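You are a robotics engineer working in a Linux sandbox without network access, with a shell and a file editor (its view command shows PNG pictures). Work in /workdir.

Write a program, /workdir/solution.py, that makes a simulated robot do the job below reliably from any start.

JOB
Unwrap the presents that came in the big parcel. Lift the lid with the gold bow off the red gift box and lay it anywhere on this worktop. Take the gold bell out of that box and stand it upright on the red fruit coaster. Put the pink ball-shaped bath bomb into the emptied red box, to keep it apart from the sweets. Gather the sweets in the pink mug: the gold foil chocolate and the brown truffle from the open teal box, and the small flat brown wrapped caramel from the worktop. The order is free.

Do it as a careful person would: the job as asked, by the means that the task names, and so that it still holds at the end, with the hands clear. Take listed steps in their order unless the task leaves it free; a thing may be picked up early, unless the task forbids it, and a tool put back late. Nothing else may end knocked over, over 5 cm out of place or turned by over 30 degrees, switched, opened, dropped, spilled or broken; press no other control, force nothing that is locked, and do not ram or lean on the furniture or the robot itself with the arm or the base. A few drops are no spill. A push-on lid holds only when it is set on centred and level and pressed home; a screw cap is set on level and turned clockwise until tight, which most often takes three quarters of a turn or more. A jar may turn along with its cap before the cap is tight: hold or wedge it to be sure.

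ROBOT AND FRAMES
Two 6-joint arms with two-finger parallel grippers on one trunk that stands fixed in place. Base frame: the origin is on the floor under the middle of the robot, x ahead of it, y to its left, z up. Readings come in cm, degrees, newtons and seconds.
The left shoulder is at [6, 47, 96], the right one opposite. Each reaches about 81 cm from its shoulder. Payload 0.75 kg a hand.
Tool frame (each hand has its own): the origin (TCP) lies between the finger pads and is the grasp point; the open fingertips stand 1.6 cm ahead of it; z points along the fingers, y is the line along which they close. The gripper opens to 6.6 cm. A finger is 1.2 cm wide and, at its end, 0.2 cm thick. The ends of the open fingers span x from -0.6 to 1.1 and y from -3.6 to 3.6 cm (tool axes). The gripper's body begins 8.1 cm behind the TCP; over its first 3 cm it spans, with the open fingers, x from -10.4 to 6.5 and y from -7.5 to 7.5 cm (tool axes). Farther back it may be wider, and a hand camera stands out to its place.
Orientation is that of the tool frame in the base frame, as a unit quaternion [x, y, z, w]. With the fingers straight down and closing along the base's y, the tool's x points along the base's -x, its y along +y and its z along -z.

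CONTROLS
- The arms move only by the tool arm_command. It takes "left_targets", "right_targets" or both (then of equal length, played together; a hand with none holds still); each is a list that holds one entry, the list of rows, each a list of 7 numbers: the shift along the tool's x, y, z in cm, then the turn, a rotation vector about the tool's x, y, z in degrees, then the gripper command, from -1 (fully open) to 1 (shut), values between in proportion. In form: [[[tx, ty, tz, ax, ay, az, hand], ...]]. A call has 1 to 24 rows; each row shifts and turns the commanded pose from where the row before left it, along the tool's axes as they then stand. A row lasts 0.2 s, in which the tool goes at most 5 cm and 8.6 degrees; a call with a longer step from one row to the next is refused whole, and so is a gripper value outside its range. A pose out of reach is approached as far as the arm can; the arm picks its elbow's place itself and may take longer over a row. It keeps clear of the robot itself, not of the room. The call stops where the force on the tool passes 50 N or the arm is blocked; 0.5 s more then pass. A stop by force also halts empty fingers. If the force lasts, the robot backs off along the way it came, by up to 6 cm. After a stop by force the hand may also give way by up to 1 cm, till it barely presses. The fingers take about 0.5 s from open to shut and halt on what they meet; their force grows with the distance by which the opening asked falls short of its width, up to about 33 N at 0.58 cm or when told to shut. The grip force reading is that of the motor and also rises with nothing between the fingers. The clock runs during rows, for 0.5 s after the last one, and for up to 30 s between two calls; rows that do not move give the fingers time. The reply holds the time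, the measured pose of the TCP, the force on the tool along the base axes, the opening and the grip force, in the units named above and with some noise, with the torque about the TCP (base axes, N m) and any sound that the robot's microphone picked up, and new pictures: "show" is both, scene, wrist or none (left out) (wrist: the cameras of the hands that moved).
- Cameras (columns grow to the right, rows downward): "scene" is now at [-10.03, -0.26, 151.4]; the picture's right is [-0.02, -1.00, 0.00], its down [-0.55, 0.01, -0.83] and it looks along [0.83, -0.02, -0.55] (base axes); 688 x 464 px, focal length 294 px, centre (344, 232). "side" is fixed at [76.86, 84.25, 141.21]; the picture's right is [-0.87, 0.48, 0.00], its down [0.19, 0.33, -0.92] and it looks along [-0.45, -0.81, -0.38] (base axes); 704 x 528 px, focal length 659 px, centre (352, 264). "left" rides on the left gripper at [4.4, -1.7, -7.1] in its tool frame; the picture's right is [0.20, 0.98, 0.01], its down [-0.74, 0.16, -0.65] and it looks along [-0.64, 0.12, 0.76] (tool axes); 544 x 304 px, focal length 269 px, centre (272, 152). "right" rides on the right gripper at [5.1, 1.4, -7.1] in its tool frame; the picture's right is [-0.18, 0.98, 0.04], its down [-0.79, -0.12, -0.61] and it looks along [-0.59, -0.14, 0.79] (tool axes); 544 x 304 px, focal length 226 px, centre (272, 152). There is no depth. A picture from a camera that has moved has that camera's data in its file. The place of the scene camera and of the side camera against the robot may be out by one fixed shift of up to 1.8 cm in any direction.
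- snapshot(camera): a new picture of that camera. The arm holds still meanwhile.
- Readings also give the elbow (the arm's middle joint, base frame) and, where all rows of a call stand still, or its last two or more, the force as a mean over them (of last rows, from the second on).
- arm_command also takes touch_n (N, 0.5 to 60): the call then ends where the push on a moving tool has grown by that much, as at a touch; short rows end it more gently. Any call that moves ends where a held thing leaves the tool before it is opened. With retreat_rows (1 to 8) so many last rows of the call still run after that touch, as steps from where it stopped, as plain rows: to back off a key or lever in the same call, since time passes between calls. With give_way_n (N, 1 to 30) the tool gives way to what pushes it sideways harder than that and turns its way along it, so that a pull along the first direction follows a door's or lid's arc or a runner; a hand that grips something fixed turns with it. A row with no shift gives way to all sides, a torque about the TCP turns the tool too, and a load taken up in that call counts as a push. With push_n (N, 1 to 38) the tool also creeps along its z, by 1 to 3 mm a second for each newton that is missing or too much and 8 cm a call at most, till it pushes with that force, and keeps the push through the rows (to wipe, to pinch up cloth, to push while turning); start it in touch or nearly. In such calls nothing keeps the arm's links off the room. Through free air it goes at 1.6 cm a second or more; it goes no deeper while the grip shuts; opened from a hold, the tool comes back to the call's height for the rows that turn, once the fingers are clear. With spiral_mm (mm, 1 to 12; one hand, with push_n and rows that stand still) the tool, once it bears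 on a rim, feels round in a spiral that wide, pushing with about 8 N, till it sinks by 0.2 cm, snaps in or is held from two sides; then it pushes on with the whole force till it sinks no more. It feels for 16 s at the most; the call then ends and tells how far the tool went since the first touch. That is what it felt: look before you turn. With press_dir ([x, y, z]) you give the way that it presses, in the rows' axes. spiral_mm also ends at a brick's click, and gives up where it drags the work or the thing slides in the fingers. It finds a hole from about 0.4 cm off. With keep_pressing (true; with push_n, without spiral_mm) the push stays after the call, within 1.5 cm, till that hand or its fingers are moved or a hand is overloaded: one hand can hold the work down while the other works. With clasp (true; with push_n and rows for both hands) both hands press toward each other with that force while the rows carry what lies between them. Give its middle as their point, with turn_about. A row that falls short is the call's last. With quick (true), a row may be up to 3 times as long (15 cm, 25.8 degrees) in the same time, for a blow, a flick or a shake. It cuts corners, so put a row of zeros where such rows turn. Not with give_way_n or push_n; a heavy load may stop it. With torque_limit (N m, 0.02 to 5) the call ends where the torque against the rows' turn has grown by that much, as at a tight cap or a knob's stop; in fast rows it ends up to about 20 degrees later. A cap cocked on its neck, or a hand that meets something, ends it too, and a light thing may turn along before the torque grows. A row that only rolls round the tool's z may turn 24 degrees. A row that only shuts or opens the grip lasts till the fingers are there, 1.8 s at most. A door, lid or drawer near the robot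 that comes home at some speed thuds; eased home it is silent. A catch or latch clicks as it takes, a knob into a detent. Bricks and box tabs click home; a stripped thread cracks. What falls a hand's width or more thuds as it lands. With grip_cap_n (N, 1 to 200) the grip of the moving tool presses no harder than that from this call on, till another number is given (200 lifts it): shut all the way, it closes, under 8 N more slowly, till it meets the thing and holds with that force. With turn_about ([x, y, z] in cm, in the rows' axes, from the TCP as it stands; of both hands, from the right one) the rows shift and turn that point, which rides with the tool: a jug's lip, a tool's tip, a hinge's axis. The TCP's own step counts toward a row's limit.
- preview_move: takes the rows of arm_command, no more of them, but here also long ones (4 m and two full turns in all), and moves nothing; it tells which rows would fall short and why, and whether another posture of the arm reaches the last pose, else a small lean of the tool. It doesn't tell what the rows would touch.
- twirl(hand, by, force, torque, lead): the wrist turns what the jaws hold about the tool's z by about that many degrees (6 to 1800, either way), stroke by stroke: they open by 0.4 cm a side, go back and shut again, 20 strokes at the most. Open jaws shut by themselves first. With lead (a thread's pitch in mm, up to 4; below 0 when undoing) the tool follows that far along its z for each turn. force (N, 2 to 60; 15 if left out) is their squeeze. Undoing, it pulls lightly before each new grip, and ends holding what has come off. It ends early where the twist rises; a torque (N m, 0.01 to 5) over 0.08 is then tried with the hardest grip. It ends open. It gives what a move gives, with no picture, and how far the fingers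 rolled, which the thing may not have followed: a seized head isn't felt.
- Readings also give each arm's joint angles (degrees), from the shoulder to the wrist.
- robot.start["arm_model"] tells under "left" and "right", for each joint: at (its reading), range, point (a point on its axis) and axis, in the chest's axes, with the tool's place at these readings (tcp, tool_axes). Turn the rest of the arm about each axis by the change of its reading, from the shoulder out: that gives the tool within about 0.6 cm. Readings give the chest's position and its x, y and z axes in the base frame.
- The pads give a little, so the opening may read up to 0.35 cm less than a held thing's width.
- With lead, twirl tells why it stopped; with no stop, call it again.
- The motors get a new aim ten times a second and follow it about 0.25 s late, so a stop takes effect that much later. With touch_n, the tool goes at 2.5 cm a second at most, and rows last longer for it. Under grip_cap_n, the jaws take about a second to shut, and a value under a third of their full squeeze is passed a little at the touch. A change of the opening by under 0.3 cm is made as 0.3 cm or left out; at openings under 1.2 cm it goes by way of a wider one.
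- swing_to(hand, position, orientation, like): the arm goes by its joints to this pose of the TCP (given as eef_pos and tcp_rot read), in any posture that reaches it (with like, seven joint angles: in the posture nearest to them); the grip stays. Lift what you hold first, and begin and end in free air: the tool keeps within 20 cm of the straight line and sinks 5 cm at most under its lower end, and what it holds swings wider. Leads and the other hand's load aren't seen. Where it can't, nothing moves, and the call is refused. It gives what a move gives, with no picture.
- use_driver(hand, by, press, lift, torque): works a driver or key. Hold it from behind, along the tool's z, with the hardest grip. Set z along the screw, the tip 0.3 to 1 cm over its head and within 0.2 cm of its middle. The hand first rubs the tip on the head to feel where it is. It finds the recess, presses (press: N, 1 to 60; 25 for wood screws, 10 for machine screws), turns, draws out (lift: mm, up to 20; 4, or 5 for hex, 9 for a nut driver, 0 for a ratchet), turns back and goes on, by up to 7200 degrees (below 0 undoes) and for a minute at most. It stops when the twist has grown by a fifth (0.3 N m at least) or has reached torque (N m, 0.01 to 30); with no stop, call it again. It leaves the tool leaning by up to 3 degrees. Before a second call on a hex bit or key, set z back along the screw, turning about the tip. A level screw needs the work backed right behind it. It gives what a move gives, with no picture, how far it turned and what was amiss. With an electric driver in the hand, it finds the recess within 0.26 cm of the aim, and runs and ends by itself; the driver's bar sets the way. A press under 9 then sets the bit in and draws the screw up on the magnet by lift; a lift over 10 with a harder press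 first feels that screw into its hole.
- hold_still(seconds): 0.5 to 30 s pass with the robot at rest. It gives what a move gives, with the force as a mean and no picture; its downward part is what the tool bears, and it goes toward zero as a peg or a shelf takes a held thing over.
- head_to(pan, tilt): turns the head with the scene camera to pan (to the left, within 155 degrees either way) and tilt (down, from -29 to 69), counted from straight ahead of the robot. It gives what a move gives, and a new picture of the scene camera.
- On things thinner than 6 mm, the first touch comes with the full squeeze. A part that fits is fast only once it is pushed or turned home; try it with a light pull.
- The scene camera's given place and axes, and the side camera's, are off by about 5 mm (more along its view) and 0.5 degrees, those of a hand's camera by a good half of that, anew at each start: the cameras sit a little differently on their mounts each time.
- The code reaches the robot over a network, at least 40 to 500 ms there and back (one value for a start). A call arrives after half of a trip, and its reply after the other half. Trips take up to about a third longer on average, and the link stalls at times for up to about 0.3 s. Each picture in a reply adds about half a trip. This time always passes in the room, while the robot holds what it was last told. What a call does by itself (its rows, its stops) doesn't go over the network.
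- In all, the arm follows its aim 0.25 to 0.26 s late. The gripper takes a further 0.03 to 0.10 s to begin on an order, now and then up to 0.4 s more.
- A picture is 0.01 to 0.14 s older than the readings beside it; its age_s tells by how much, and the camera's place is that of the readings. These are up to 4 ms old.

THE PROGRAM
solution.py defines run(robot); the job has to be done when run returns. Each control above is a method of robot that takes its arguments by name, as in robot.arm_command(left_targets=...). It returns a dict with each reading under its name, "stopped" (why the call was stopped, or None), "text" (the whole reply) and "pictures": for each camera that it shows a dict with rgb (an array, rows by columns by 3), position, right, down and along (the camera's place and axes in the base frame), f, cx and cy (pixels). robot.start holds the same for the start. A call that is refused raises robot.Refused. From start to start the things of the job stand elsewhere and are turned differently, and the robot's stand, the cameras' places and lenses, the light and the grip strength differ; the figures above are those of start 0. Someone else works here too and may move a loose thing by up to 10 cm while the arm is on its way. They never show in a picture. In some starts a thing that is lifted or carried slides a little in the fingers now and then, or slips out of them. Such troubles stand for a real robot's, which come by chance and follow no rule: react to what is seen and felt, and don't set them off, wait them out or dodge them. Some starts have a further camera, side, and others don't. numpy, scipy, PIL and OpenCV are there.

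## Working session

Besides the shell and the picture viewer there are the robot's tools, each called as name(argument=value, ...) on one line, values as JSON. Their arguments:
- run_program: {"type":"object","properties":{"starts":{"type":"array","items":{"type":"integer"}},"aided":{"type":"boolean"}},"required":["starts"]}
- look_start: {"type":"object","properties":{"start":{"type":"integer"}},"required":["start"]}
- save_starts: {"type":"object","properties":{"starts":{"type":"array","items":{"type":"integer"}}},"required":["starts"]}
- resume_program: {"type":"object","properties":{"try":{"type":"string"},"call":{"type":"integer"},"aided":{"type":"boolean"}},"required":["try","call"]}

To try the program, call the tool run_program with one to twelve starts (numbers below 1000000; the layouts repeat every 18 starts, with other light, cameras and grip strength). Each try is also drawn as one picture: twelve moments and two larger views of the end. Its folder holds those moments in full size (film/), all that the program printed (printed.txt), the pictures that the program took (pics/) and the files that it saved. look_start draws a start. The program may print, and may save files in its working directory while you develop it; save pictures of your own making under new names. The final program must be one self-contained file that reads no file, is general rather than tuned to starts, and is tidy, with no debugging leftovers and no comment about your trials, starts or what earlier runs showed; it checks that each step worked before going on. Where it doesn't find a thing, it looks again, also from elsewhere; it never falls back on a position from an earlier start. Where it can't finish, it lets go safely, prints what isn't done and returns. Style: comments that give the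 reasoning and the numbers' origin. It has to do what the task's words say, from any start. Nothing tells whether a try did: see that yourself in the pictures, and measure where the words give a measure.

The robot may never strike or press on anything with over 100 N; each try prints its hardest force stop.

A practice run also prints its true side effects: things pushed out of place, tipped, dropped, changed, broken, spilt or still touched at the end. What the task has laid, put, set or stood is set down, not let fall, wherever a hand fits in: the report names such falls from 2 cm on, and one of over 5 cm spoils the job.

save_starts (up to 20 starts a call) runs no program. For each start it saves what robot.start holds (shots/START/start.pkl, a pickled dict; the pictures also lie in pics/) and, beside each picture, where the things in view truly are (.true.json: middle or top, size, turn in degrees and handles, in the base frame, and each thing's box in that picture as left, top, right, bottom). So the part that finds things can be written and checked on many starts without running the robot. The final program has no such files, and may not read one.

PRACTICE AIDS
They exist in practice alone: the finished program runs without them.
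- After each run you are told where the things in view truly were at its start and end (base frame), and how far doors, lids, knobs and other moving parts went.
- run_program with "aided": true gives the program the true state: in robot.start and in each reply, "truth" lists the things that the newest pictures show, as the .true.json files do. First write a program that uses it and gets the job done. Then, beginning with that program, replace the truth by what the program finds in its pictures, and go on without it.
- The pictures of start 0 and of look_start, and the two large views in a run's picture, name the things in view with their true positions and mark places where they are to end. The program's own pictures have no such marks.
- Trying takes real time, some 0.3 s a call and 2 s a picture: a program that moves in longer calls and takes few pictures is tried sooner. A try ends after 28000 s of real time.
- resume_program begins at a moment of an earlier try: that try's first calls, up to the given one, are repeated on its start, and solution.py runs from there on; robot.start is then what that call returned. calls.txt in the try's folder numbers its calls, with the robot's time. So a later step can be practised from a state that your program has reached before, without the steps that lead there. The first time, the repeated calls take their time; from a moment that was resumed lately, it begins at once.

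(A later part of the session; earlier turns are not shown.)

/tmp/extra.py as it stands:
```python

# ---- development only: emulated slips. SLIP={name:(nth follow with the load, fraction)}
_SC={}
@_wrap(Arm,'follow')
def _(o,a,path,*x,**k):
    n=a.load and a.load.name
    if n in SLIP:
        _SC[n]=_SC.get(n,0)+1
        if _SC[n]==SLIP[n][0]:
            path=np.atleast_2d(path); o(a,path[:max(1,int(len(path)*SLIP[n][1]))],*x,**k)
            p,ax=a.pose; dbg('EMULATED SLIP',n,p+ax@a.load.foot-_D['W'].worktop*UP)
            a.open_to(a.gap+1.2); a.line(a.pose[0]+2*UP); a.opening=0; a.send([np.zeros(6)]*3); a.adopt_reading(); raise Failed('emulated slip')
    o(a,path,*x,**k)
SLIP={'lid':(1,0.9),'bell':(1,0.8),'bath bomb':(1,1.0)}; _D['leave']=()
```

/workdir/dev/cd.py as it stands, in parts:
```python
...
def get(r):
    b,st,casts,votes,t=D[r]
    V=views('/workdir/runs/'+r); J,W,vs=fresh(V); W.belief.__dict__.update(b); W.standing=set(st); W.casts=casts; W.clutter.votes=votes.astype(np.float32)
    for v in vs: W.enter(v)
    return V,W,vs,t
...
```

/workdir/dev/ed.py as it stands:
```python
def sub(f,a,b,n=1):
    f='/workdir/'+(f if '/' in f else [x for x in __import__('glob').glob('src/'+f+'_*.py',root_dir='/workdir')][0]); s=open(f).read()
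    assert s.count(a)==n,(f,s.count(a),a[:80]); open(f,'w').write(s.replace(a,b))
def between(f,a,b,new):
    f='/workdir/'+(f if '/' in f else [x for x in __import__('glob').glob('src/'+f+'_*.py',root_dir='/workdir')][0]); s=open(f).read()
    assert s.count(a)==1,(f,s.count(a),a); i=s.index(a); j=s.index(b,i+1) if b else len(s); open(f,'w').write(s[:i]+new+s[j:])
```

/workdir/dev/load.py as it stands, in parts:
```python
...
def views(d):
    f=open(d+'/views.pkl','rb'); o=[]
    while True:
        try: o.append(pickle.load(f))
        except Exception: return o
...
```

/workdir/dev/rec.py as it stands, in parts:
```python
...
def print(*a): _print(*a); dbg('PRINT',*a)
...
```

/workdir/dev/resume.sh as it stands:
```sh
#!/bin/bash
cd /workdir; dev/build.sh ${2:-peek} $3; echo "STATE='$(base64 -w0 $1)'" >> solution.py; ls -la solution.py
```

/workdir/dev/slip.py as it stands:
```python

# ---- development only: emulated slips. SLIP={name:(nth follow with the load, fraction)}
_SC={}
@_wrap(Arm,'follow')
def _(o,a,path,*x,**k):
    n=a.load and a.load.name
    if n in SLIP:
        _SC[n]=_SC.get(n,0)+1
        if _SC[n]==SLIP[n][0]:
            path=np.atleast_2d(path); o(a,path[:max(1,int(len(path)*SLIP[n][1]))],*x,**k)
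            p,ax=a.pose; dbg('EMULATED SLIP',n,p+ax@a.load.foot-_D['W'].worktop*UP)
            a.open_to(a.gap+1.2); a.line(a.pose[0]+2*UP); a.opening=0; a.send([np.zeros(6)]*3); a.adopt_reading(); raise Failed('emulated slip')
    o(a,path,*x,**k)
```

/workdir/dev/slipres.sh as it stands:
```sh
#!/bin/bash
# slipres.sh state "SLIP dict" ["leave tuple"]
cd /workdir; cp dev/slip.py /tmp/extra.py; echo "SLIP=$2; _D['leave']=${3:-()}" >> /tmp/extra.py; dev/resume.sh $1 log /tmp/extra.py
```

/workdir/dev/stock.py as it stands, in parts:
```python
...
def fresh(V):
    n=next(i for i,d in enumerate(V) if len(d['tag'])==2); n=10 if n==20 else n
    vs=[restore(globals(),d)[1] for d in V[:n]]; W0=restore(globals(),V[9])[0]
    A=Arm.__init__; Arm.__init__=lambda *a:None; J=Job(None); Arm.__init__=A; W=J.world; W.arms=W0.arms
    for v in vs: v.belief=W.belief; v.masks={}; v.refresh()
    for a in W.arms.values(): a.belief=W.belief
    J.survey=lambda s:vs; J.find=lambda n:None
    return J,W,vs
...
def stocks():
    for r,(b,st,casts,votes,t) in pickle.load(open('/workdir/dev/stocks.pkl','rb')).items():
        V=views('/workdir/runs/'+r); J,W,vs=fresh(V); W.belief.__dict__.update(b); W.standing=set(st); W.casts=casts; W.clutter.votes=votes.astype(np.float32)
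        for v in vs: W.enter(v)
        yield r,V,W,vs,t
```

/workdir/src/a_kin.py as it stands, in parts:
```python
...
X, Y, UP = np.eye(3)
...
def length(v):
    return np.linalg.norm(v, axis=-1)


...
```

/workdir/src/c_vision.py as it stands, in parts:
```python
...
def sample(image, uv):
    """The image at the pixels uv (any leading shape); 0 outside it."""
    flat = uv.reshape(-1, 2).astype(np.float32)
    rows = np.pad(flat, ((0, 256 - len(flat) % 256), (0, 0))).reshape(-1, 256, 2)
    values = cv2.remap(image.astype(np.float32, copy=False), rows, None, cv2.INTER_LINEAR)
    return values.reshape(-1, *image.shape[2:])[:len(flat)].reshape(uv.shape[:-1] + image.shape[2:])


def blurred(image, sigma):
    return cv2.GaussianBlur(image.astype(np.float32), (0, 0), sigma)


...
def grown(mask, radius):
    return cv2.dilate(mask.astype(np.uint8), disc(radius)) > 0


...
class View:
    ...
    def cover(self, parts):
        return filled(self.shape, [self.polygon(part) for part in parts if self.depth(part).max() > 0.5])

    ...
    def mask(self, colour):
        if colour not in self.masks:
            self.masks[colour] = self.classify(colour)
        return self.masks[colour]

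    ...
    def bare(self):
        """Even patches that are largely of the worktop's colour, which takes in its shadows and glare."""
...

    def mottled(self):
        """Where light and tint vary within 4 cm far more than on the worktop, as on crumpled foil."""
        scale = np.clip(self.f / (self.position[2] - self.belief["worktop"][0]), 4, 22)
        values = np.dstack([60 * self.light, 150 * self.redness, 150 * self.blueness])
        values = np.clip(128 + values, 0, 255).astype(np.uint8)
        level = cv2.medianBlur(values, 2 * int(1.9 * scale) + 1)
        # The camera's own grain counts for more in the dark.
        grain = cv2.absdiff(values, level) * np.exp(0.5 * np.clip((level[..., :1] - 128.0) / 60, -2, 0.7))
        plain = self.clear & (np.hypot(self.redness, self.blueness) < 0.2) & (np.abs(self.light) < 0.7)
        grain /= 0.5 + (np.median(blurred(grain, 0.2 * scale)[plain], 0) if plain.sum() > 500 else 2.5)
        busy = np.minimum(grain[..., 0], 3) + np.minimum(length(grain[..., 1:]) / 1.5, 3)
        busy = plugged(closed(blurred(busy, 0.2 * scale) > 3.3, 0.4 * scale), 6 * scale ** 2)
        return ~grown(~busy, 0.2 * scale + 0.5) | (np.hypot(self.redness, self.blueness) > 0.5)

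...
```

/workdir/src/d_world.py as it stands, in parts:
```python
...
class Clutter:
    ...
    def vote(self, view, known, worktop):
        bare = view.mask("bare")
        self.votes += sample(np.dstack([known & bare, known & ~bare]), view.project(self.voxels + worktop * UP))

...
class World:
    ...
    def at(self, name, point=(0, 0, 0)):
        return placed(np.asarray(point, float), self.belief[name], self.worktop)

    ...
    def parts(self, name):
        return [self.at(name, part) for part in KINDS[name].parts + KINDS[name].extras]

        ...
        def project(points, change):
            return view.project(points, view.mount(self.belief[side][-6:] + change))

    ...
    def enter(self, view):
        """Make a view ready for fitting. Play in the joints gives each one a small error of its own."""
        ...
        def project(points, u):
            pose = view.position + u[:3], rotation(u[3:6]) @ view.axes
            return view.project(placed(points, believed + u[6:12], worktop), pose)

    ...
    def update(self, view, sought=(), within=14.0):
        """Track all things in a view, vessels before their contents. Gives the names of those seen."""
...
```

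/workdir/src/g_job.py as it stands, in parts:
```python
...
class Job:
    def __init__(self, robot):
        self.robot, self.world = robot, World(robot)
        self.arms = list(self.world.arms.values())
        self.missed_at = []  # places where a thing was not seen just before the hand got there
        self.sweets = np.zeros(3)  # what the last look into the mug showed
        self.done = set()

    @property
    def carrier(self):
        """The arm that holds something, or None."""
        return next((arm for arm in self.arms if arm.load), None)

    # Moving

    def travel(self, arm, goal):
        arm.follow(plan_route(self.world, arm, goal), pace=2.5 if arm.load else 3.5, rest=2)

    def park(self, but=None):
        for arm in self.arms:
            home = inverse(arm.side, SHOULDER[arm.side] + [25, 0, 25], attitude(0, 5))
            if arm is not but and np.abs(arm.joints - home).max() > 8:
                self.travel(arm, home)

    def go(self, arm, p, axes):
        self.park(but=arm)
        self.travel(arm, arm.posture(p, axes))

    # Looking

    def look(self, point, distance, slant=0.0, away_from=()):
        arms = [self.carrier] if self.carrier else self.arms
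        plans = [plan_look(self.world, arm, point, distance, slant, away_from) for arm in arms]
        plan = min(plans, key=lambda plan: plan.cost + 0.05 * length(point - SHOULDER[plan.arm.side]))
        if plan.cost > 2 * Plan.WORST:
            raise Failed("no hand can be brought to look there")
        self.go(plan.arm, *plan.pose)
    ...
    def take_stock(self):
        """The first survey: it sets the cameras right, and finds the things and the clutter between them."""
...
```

```bash
cd /workdir && grep -v "approach\|route\|touch_down" runs/026_start108/out.txt | cut -c1-130 | grep -A9 "EMULATED"; dev/slipres.sh runs/020_start108/state_*_lid.pkl "{'lid':(2,0.17),'bell':(2,0.2),'bath bomb':(2,0.5)}"
```

```text
166 EMULATED SLIP lid [45.69 -3.77 10.78]
169 PRINT lid: emulated slip
171   shut 0.00 0.00
172   let go 0.00 2.00
173 view36 s all: GIFT1 TEAL0 MUG0 BATH0 
176 view37 r gift: GIFT1 TEAL0 
176 PLAN lid_grips right [33.1  1.9 -0.6  0.3] cost 1.97 p [ 45.7  -5.9 104. ] q [ 36  36  46  31  85 -68] 
178 view38 r gift: GIFT1 MUG0 COAS0 
183 view39 r gift: gift- MUG0 COAS0 
187 view40 r gift: gift- COAS0 
--
232 EMULATED SLIP bell [45.75 -4.05  8.6 ]
235 PRINT bell: emulated slip
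237   shut 0.00 17.20
238   let go 0.00 2.00
239 view48 s all: RED 0 LID0 TEAL0 MUG0 BATH0 
243 view49 l coas: COAS0 
246 view50 r bell/red : RED 0 LID0 TEAL0 MUG1 COAS0 BELL0 
246 PLAN bell_grips left [-88.   52.5   0.8] cost 8.64 p [ 45.9  -3.8 100. ] q [-42  37  61 -47  51  67] teal box:1.4 red box:0.3
250 view51 l bell/red : RED 0 
255 view52 l bell/red :  
--
304 EMULATED SLIP bath bomb [ 43.71 -38.05   3.67]
307 PRINT bath bomb: emulated slip
309   shut 6.45 9.80
311 view62 s all: RED 0 LID0 TEAL0 MUG0 BELL0 
311 PLAN into_red_box right [-80.1 -21.5   0.1  -0.3   0.8   0.8] cost 15.35 p [45.1 -3.4 96. ] q [ 42  41  48  18  79 120] red bo
315 view63 s red : RED 0 LID0 TEAL0 MUG0 BELL0 
331   let go 6.34 6.34
341   shed 6.34 5.60 (0,0,3)(1,-1,1)(0,-1,-18)(1,-3,-11)(0,-2,-8)
345 view64 r bath/red : RED 0 LID0 TEAL0 COAS0 BATH0 BELL0 
347 END clock 613.00 cpu 15.41 [-0.17  0.07  0.41  1.55  1.26  0.63 -0.34 -0.04  0.08 -0.25  0.18  0.26  0.07 -0.08  0.1  -0.02] [
-rw-r--r-- 1 agent agent 630325 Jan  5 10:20 solution.py
```

resume_program(try="020_start108", call=144)

```text
start 108: the program ran to its end; ended at 1019 s after 392 calls; force stops 0; side effects: present bell tipped; present bell was dropped, not set down; picture: runs/027_start108/film.png
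truly, at the start (base frame, cm): box lid middle [45.7, -4.2, 101.0], turned -82.0 degrees; fruit coaster middle [62.4, 4.2, 91.6], turned 60.0 degrees; wrapped caramel middle [44.5, 35.5, 92.3], turned 161.0 degrees; mug middle [55.1, 23.5, 96.1], turned -103.0 degrees; chocolate truffle middle [44.4, 10.8, 92.9], turned -76.0 degrees; bath bomb middle [43.9, -38.2, 94.4], turned 148.0 degrees; gift box middle [45.7, -4.2, 96.2], turned -82.0 degrees; bag of sugar middle [36.9, -62.0, 98.4], turned -180.0 degrees; front packing tape middle [56.7, -24.9, 99.9], turned -90.0 degrees; mug middle [61.4, 38.8, 96.3], turned -110.0 degrees; wooden star middle [41.7, -75.6, 92.2], turned -90.0 degrees; gift box middle [43.8, 12.7, 94.5], turned -76.0 degrees
truly, at the end (base frame, cm): box lid middle [42.1, -24.2, 93.5], turned -100.0 degrees; bell ornament middle [45.1, -7.4, 93.4], turned -59.0 degrees; fruit coaster middle [62.4, 4.2, 91.6], turned 60.0 degrees; wrapped caramel middle [55.9, 25.5, 95.4], turned -156.0 degrees; mug middle [55.1, 23.5, 96.1], turned -103.0 degrees; bath bomb middle [43.9, -38.2, 94.4], turned 148.0 degrees; gift box middle [44.3, -4.4, 96.2], turned -80.0 degrees; bag of sugar middle [36.9, -62.0, 98.4], turned -180.0 degrees; mug middle [61.4, 38.8, 96.3], turned -110.0 degrees; front packing tape middle [56.7, -24.9, 99.9], turned -90.0 degrees; wooden star middle [41.7, -75.6, 92.2], turned -90.0 degrees
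truly, parts that move: top kitchen chest drawer slides from 0 (shut) to 585 (open) mm: 0 at the start, 0 to 0 on the way, 0 at the end; second kitchen chest drawer slides from 0 (shut) to 585 (open) mm: 0 at the start, 0 to 0 on the way, 0 at the end
lid: emulated slip
bell: emulated slip
bell: the bell is no longer where it was
bell: the fingers missed the bell
bell: the bell is no longer where it was
bell: the fingers missed the bell
bell: the fingers missed the bell
bell: the bell is no longer where it was
bell: the fingers missed the bell
bell: the fingers missed the bell
bell: the fingers missed the bell
bell: the fingers missed the bell
bell: the fingers missed the bell
bell: the fingers missed the bell
bell: the fingers missed the bell
Not done: bringing the bell to the coaster.
Not done: bringing the bath bomb to the red box.
```

```bash
cd /workdir; grep -v "approach\|route\|touch_down" runs/027_start108/out.txt | cut -c1-130 | grep -A7 "EMULATED SLIP lid"; cat dev/clut.py dev/cd.py; python - <<'E'
import json,glob,collections
C=collections.defaultdict(dict)
for s in range(18):
    for f in glob.glob(f'/workdir/shots/{s}/pics/*.true.json')+glob.glob(f'/workdir/shots/{s}/*.true.json'):
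        d=json.load(open(f)); d=d if isinstance(d,list) else d.get('things',d)
        for t in d:
            if 'size' in t: C[s][t['name']+str(t['size'][0])]=(t['name'],[round(x) for x in t['centre'][:2]],t['size'])
for s in C: print(s,[v for v in C[s].values() if any(k in v[0] for k in('glass','tumb','cup'))])
E
```

```text
167 EMULATED SLIP lid [46.08 -4.45 16.95]
170 PRINT lid: emulated slip
172   shut 0.03 0.00
173   let go 0.03 2.02
174 view36 s all: gift999,999 TEAL0 MUG0 coas- BATH0 
177 view37 r gift: GIFT1 TEAL0 
177 PLAN lid_grips right [44.1  2.   0.2  0.3] cost 2.03 p [ 44.6  -2.8 105.5] q [ 36  35  51  41  78 -70] 
179 view38 r gift: gift- MUG0 COAS0 
# clutter map after the survey, drawn over the scene view; clut.py run names
import sys; sys.path.insert(0,'/workdir/dev')
from cd import *
def one(r):
    V,W,vs,t=get(r); W.clutter=Clutter()
    for v in vs:
        W.enter(v); things=v.cover([p for n in W.standing for p in W.parts(n)]); W.clutter.vote(v,v.clear&~grown(things,4),W.worktop)
    W.remap(); v=W.enter(vs[0]); k=2
    im=np.clip(v.rgb[...,::-1].astype(float)**.7*255**.3,0,255).astype(np.uint8); im=cv2.resize(im,None,fx=k,fy=k,interpolation=cv2.INTER_CUBIC)
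    for lo,col in((1,(0,200,0)),(5,(0,0,255))):
        m=np.zeros(im.shape[:2],np.uint8)
        for ij in np.argwhere((W.clutter.heights>=lo)&(CELLS[...,0]<72)):
            c=CELLS[tuple(ij)]; a,b=v.project(np.array([[*c,W.worktop],[*c,W.worktop+W.clutter.heights[tuple(ij)]]]))*k
            cv2.line(m,tuple(a.astype(int)),tuple(b.astype(int)),1,7)
        cv2.drawContours(im,cv2.findContours(m,cv2.RETR_EXTERNAL,cv2.CHAIN_APPROX_SIMPLE)[0],-1,col,1)
    x0=int(os.environ.get('X0',60)); im=im[250:570,x0:x0+760].copy(); cv2.putText(im,r,(5,15),0,.5,(0,255,255)); return im
if __name__=='__main__':
    ims=mp.Pool().map(one,sys.argv[1:]); ims+=[ims[0]*0]*(len(ims)%2)
    cv2.imwrite('/tmp/m.png',np.vstack([np.hstack(ims[i:i+2]) for i in range(0,len(ims),2)]))
import sys; sys.path.insert(0,'/workdir/dev')
from stock import *
import multiprocessing as mp
D=pickle.load(open('/workdir/dev/stocks.pkl','rb'))
def get(r):
    b,st,casts,votes,t=D[r]
    V=views('/workdir/runs/'+r); J,W,vs=fresh(V); W.belief.__dict__.update(b); W.standing=set(st); W.casts=casts; W.clutter.votes=votes.astype(np.float32)
    for v in vs: W.enter(v)
    return V,W,vs,t
def one(r):
    V,W,vs,t=get(r); name='caramel'
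    W.standing.discard(name); start=np.r_[0,0,0,0,1,1.]
    found=[s for v in vs for s in W.search(W.enter(v),name,start,np.inf)[:4]]
    found=sorted((s for s in found if s.score>.35),key=lambda s:-s.score)
    places=[s for i,s in enumerate(found) if all(length(s.state[:2]-u.state[:2])>3 for u in found[:i])]
    out=[]
    for p in places:
        L=[]
        for v in vs:
            W.enter(v); ev=W.evidence(v,name); s=W.climb(v,name,p.state,ev,1.0); s0=Sighting(v,KINDS[name],p.state,W.worktop,ev)
            if s0.seen>.1: L.append((s.score,s0.score,s.seen,length(s.state[:2]-p.state[:2]),s.state[3]-p.state[3]))
        L=np.array(L); out.append(((np.maximum(L[:,0],0)*(L[:,3]<5)-.3*L[:,2]).sum(),(L[:,1]-.2*L[:,2]).sum(),p.state,L))
    out.sort(key=lambda o:-o[0])
    return r,t,out
if __name__=='__main__':
    R=[r for r in D if r[:3] not in('013','014')]
    res=mp.Pool().map(one,R); pickle.dump(res,open('/tmp/cd.pkl','wb'))
    for r,t,out in res:
        print(r[9:],len(out),' | '.join(('*' if length(o[2][:2]-t)<3 else '')+f'{o[0]:.1f} {o[1]:.1f} n{len(o[3])} ({o[2][0]:.0f},{o[2][1]:.0f})' for i,o in enumerate(out) if i<4 or length(o[2][:2]-t)<3))
0 []
1 [('tumbler', [44, -60], [8.1, 7.9, 9.8])]
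2 []
3 []
5 []
6 []
7 []
8 [('tumbler', [51, -47], [7.6, 7.4, 9.2])]
9 []
11 [('tumbler', [66, 36], [7.5, 7.3, 9.1])]
12 []
14 []
15 []
16 []
17 []
```

```bash
cd /workdir && cat dev/stock.py; python -c "
import pickle; print(list(pickle.load(open('dev/stocks.pkl','rb'))))"; cat dev/bare.py
```

```text
# offline replay of the first survey; stock.py [-v] run globs
import sys,os,time; sys.path.insert(0,'/workdir/dev')
os.environ['OMP_NUM_THREADS']=os.environ['OPENBLAS_NUM_THREADS']='1'
from load import *
src(globals()); np.set_printoptions(precision=1,suppress=True,linewidth=200); cv2.setNumThreads(1)
exec('def _draw'+open('/workdir/dev/rec.py').read().split('def _draw')[1].split('def _wrap')[0])
VERB='-v' in sys.argv; os.makedirs('/tmp/st',exist_ok=True)
def fresh(V):
    n=next(i for i,d in enumerate(V) if len(d['tag'])==2); n=10 if n==20 else n
    vs=[restore(globals(),d)[1] for d in V[:n]]; W0=restore(globals(),V[9])[0]
    A=Arm.__init__; Arm.__init__=lambda *a:None; J=Job(None); Arm.__init__=A; W=J.world; W.arms=W0.arms
    for v in vs: v.belief=W.belief; v.masks={}; v.refresh()
    for a in W.arms.values(): a.belief=W.belief
    J.survey=lambda s:vs; J.find=lambda n:None
    return J,W,vs
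def one(r):
    V=views(r); J,W,vs=fresh(V); t=time.time()
    if VERB:
        m=World.measure
        def mm(W,v,n,st,ev):
            x=m(W,v,n,st,ev); s=Sighting(v,W.kind(n),st,W.worktop,ev)
            print(vs.index(v)+1,v.camera[0],n[:4],'s%.2f f%.2f seen%.2f'%(s.score,s.fill,s.seen),'chi %.0f'%x[0],x[1][1][[3,4,5,6,7,9]] if x[1] else '',getattr(W,'note','')); return x
        World.measure=mm
    sc=[]; mx=max
    def mx2(*a,**k):
        if k and type(a[0][0])==tuple: sc.extend(round(x[0],1) for x in a[0])
        return __builtins__.max(*a,**k)
    globals()["max"]=mx2; J.take_stock()
    if VERB:
        for i,v in enumerate(vs): cv2.imwrite(f'/tmp/st/v{i+1:02}.jpg',_draw(W,W.enter(v),W.standing))
    T=V[0]['T']; names=[n for n in KINDS if n in W.standing]; k=lambda n:n.replace('gift','red box')
    e={n:W.at(n)-T[k(n)][:3] for n in names if k(n) in T}; off=np.median(list(e.values()),0) if e else 0
    b=V[-1]['belief']; o=[]
    for s in SHOULDER:
        q=inverse(s,SHOULDER[s]*[1,.5,1]+[40,0,0],attitude(0,10)); f=lambda c:forward(s,q+joint_error(s,q,c))[0]
        o.append(f(W.belief[s])-f(b['mean'][b['slots'][s]]))
    return f"{r.split('/')[-1]} {time.time()-t:.0f}s n{len(names)} off {off} "+' '.join(f'{n[:4]} {length(x-off):.1f}' for n,x in e.items())+f' tcp {length(o[0]):.1f} {length(o[1]):.1f} {np.array(sc)}'
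if __name__=='__main__':
    R=sorted(sum([glob.glob('/workdir/runs/'+a) for a in sys.argv[1:] if a[0]!='-'],[]))
    import multiprocessing as mp
    for x in (map if VERB else mp.Pool().imap)(one,R): print(x)
def stocks():
    for r,(b,st,casts,votes,t) in pickle.load(open('/workdir/dev/stocks.pkl','rb')).items():
        V=views('/workdir/runs/'+r); J,W,vs=fresh(V); W.belief.__dict__.update(b); W.standing=set(st); W.casts=casts; W.clutter.votes=votes.astype(np.float32)
        for v in vs: W.enter(v)
        yield r,V,W,vs,t
['013_start0', '013_start1', '013_start2', '013_start3', '013_start5', '013_start6', '014_start0', '015_start0', '015_start10', '015_start11', '015_start2', '015_start3', '015_start5', '015_start6', '015_start7', '018_start1', '018_start12', '018_start13', '018_start14', '018_start15', '018_start16', '018_start17', '018_start4', '018_start8', '018_start9']
import sys; sys.path.insert(0,'/workdir/dev')
from cd import *
C=[('015_start6',(60,38,5)),('015_start11',(66,36,5)),('015_start11',(34,64,5)),('018_start1',(44,-60,5)),('018_start8',(51,-47,5)),('018_start15',(58,54,6)),('015_start5',(56,45,0))]
def one(c):
    V,W,vs,t=get(c[0]); row=[]
    for v in vs:
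        W.enter(v); p=np.add(c[1],W.worktop*UP); uv=v.project(p)
        if v.depth(p)<3 or not(0<uv[0]<v.shape[1] and 0<uv[1]<v.shape[0]) or not v.clear[int(uv[1]),int(uv[0])]: continue
        s=v.f/v.depth(p); k=150/(22*s); M=np.array([[k,0,75-k*uv[0]],[0,k,75-k*uv[1]]])
        im=cv2.warpAffine(np.clip(v.rgb[...,::-1].astype(float)**.7*255**.3,0,255).astype(np.uint8),M,(150,150),flags=cv2.INTER_CUBIC); m=cv2.warpAffine(v.mask('bare').astype(np.uint8),M,(150,150))
        b=im.copy(); b[m==0,2]=255; row+=[im,b]
    return np.hstack((row+[np.zeros((150,150,3),np.uint8)]*10)[:10])
if __name__=='__main__': cv2.imwrite('/tmp/m.png',np.vstack(mp.Pool().map(one,C)))
```

```bash
cd /workdir && cat > dev/mkstocks.py <<'E'
import sys; sys.path.insert(0,'/workdir/dev')
from stock import *
import multiprocessing as mp
def one(r):
    V=views(r); J,W,vs=fresh(V); J.take_stock()
    return r.split('/')[-1],(W.belief.__dict__,W.standing,W.casts,W.clutter.votes.astype(np.float16),W.at('caramel')[:2] if 'caramel' in W.standing else np.zeros(2))
if __name__=='__main__':
    D=pickle.load(open('/workdir/dev/stocks.pkl','rb'))
    D.update(mp.Pool().map(one,sorted(sum([glob.glob('/workdir/runs/'+a) for a in sys.argv[1:]],[]))))
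    pickle.dump(D,open('/workdir/dev/stocks.pkl','wb'))
E
time python dev/mkstocks.py '019*' '020*' && sed -i "s/^C=.*/C=[('020_start114',(60,38,5)),('015_start11',(66,36,5)),('020_start109',(44,-60,5)),('018_start8',(51,-47,5)),('018_start15',(58,54,6)),('020_start111',(45,-55,5)),('020_start122',(60,40,5))]/" dev/bare.py && X0=300 python dev/clut.py 020_start109 020_start111 020_start114 018_start8 020_start122 018_start15
```

```text
real	2m37.834s
user	4m50.285s
sys	0m2.984s
```

View /tmp/m.png

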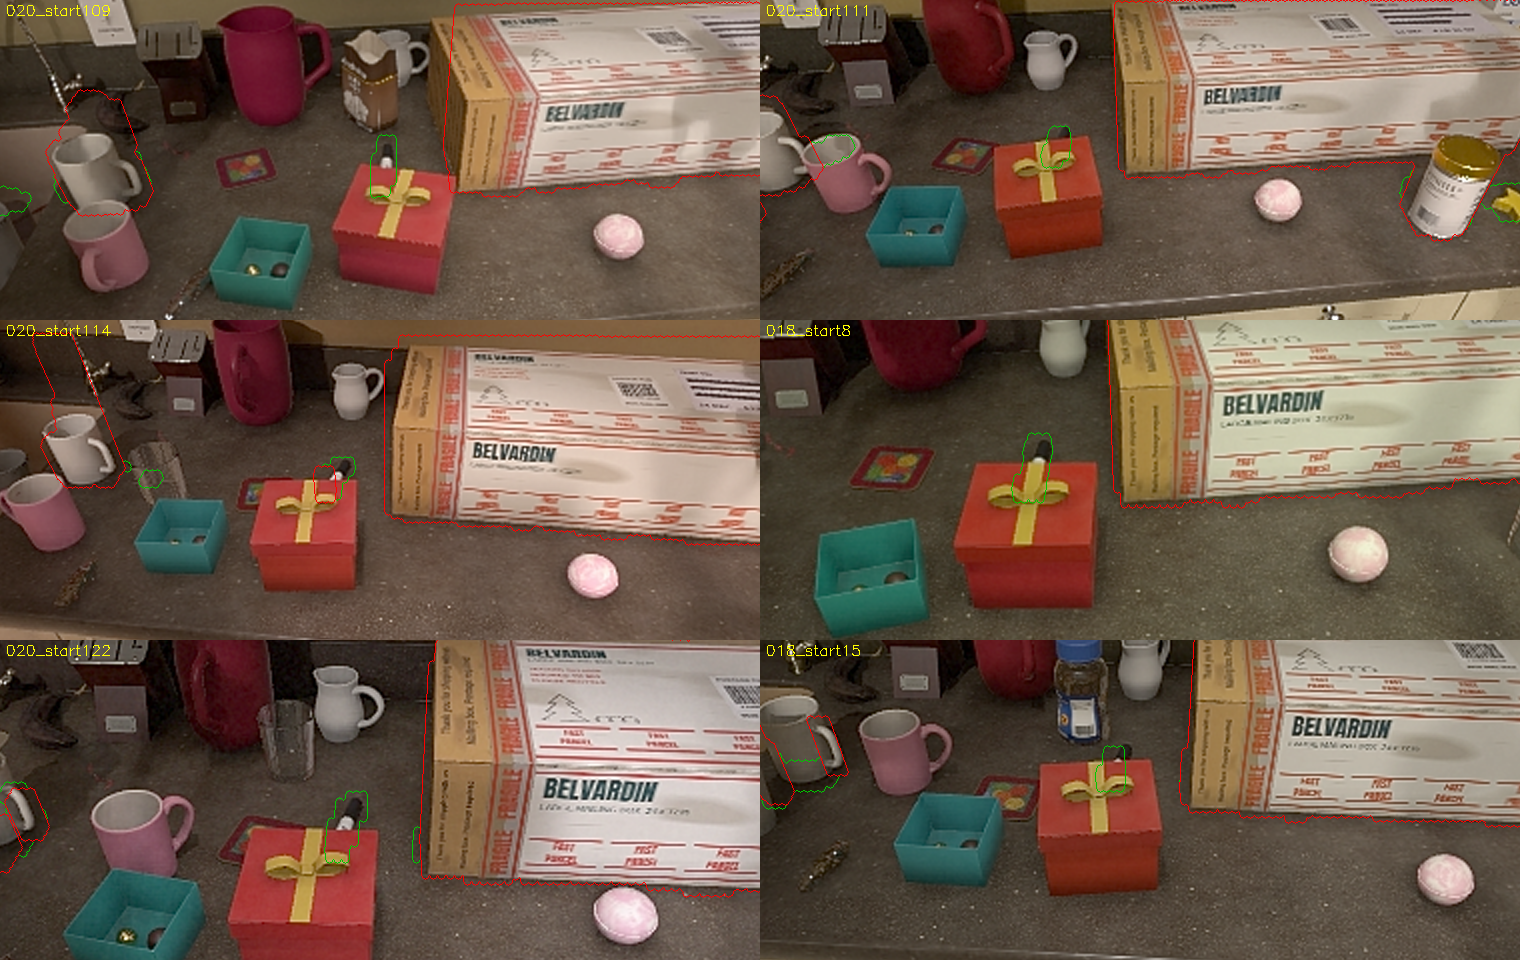

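```bash
cd /workdir && cat > /tmp/all.py <<'E'
import sys; sys.path.insert(0,'/workdir/dev')
from cd import *
R={}
for r in D: R[int(r.split('start')[1])%18]=r
def one(k):
    V,W,vs,t=get(R[k]); v=W.enter(vs[0])
    xs,ys=np.meshgrid(np.arange(90,22,-.25),np.arange(80,-85,-.25),indexing='ij')
    im=sample(v.rgb[...,::-1],v.project(np.dstack([xs,ys,xs*0+W.worktop]))); im=np.clip(im**.7*255**.3,0,255).astype(np.uint8)
    for x in range(30,90,10):
        for y in range(-80,81,20): cv2.circle(im,(int((80-y)*4),int((90-x)*4)),1,(0,255,0) if y else (0,0,255),-1)
    cv2.putText(im,f'{k} {R[k]}',(5,265),0,.5,(0,255,255)); return im
if __name__=='__main__':
    ims=mp.Pool().map(one,[int(a) for a in sys.argv[1:]]); print(R)
    cv2.imwrite('/tmp/m.png',np.vstack([np.hstack(ims[i:i+2]) for i in range(0,len(ims),2)]))
E
python /tmp/all.py 1 3 6 8 11 14 15 4 10 13
```

```text
{0: '020_start108', 1: '020_start109', 2: '020_start110', 3: '020_start111', 5: '020_start113', 6: '020_start114', 10: '020_start118', 11: '015_start11', 7: '020_start115', 12: '019_start30', 13: '020_start121', 14: '020_start122', 15: '018_start15', 16: '020_start124', 17: '019_start35', 4: '020_start112', 8: '018_start8', 9: '019_start27'}
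```

View /tmp/m.png

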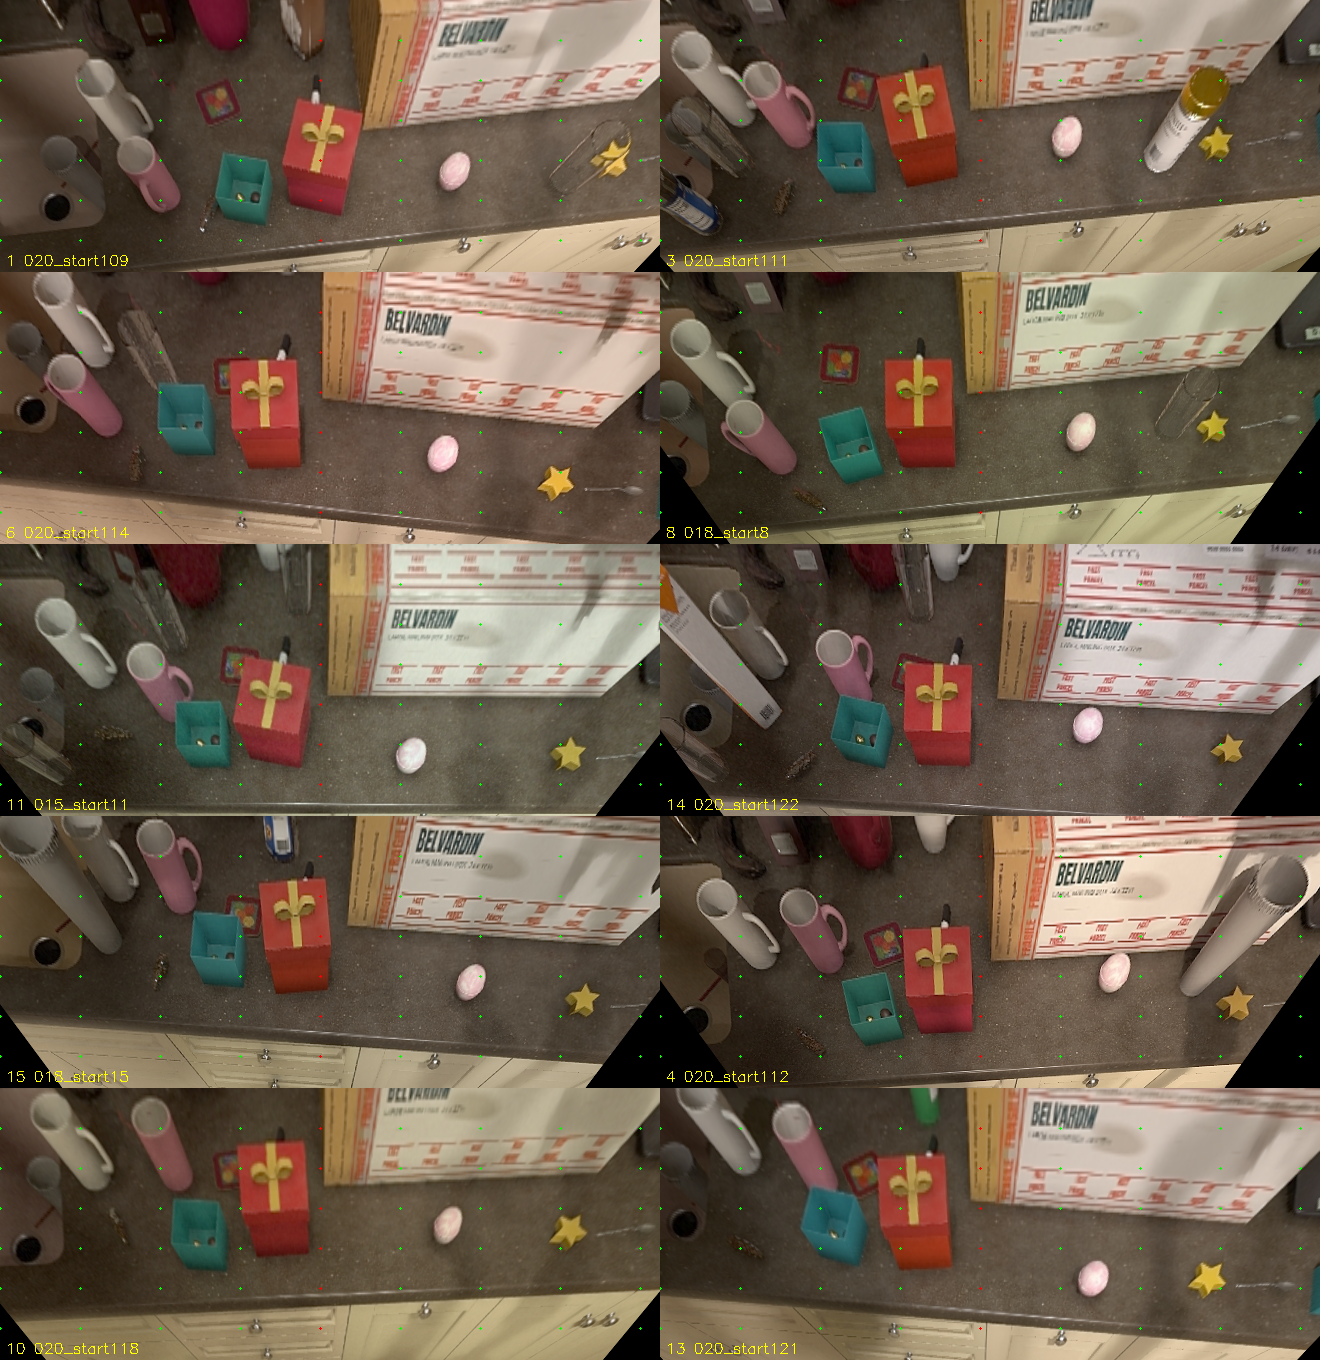

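```bash
cd /workdir && sed -i "s/^C=.*/C=[('020_start114',(60,38,5)),('015_start11',(66,36,5)),('020_start109',(44,-60,5)),('018_start8',(51,-47,5)),('018_start15',(58,54,6)),('020_start111',(49,61,5)),('020_start122',(33,66,5)),('020_start112',(48,-53,7))]/" dev/bare.py && python dev/bare.py
```

```text
(no output)
```

View /tmp/m.png

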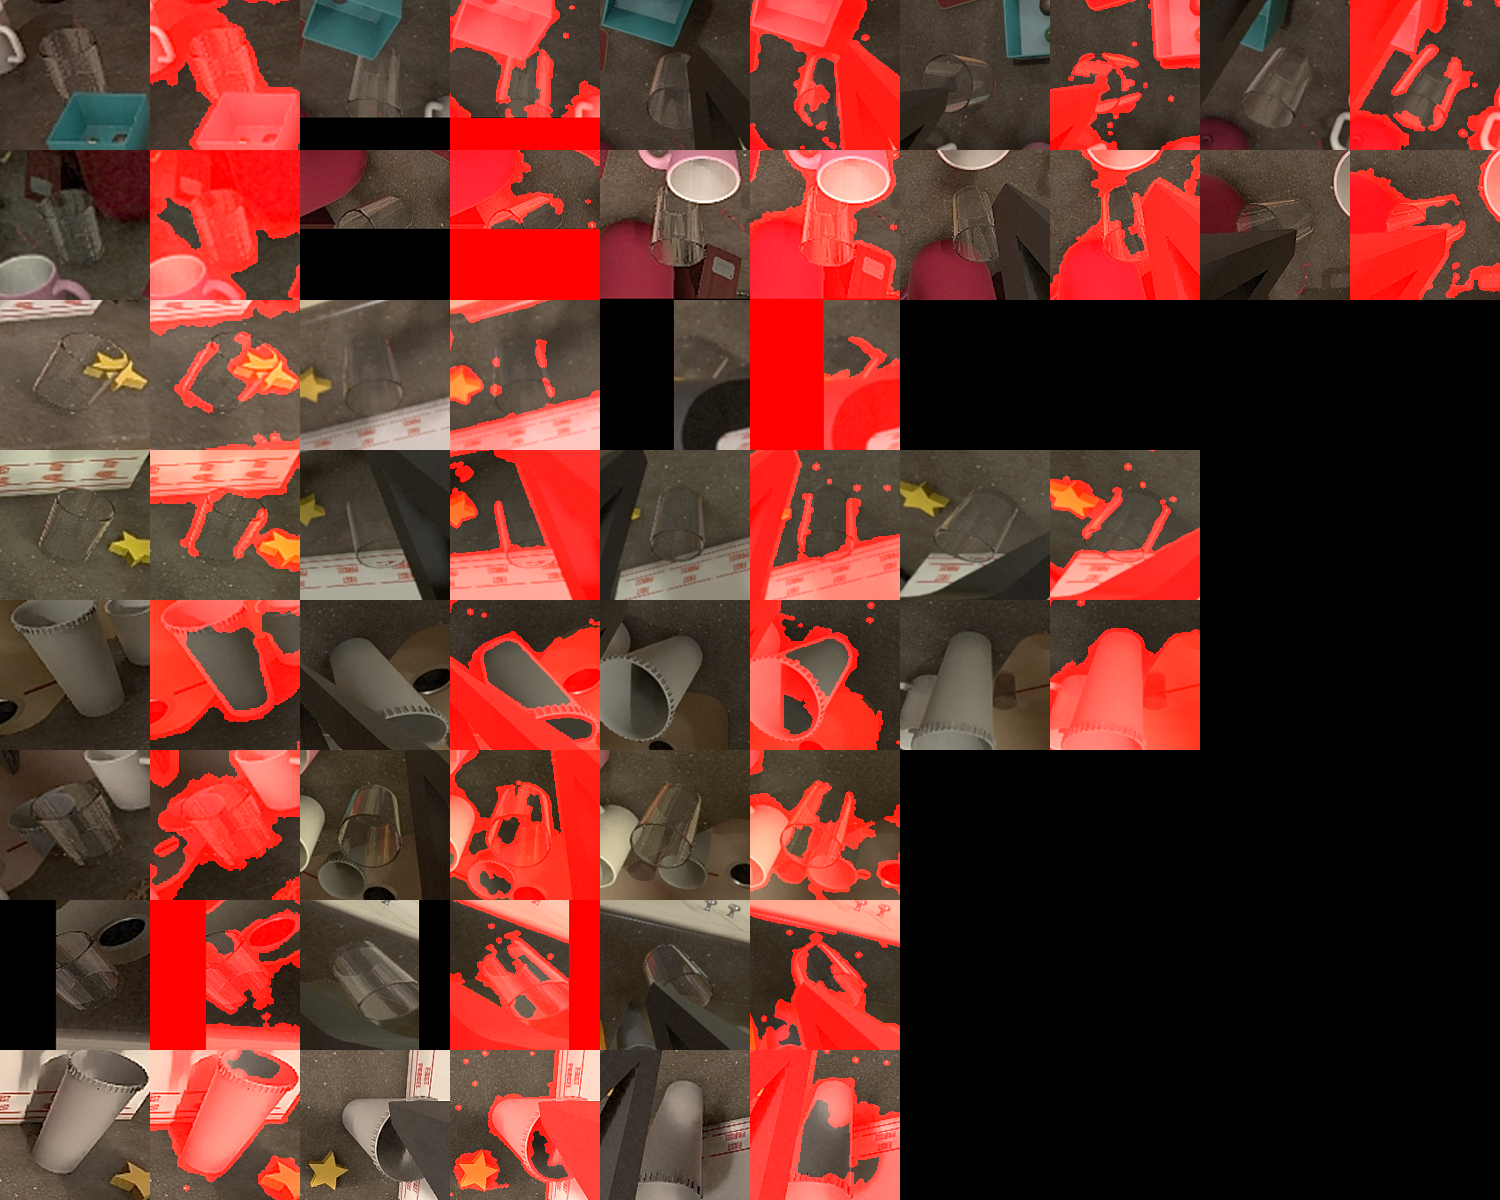

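```bash
cd /workdir && cp -r src /tmp/src_before_glass && PYTHONPATH=dev python - <<'E'
from ed import *
sub('c','''    def mottled(self):
        """Where light and tint vary within 4 cm far more than on the worktop, as on crumpled foil."""
        scale = np.clip(self.f / (self.position[2] - self.belief["worktop"][0]), 4, 22)
''','''    @property
    def scale(self):
        """About how many pixels a cm of the worktop takes."""
        return np.clip(self.f / (self.position[2] - self.belief["worktop"][0]), 4, 22)

    def flanked(self, known):
        """What has an upright edge within 5 cm on either side. Of a glass or a grey cup, little else shows."""
        uv = np.moveaxis(np.indices(self.shape)[::-1], 0, 2)
        # All upright lines run toward the point below the lens.
        along = uv - self.project(self.position - UP)
        along /= length(along)[..., None] + 1e-6
        across, slope = along[..., ::-1] * [1, -1], np.dstack(np.gradient(self.light)[::-1])
        upright = np.abs(np.sum(slope * across, 2)) - 1.3 * np.abs(np.sum(slope * along, 2))
        edges = blurred(np.clip(upright, -0.06, 0.06) * known, 3) > 0.012
        steps = np.arange(0, 5 * self.scale, 4)
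        return np.all([np.any([sample(edges, uv + sign * step * across) for step in steps], 0) for sign in (-1, 1)], 0)

    def mottled(self):
        """Where light and tint vary within 4 cm far more than on the worktop, as on crumpled foil."""
        scale = self.scale
''')
sub('d','''        bare = view.mask("bare")
''','''        bare = view.mask("bare") & ~view.flanked(known)
''')
sub('dev/bare.py',"b=im.copy(); b[m==0,2]=255;","kn=v.clear&~grown(v.cover([p for n in W.standing for p in W.parts(n)]),4); b=im.copy(); b[m==0,2]=255; b[cv2.warpAffine(v.flanked(kn).astype(np.uint8),M,(150,150))>0,0]=255;")
E
time python dev/bare.py
```

```text
real	0m15.907s
user	0m29.007s
sys	0m1.755s
```

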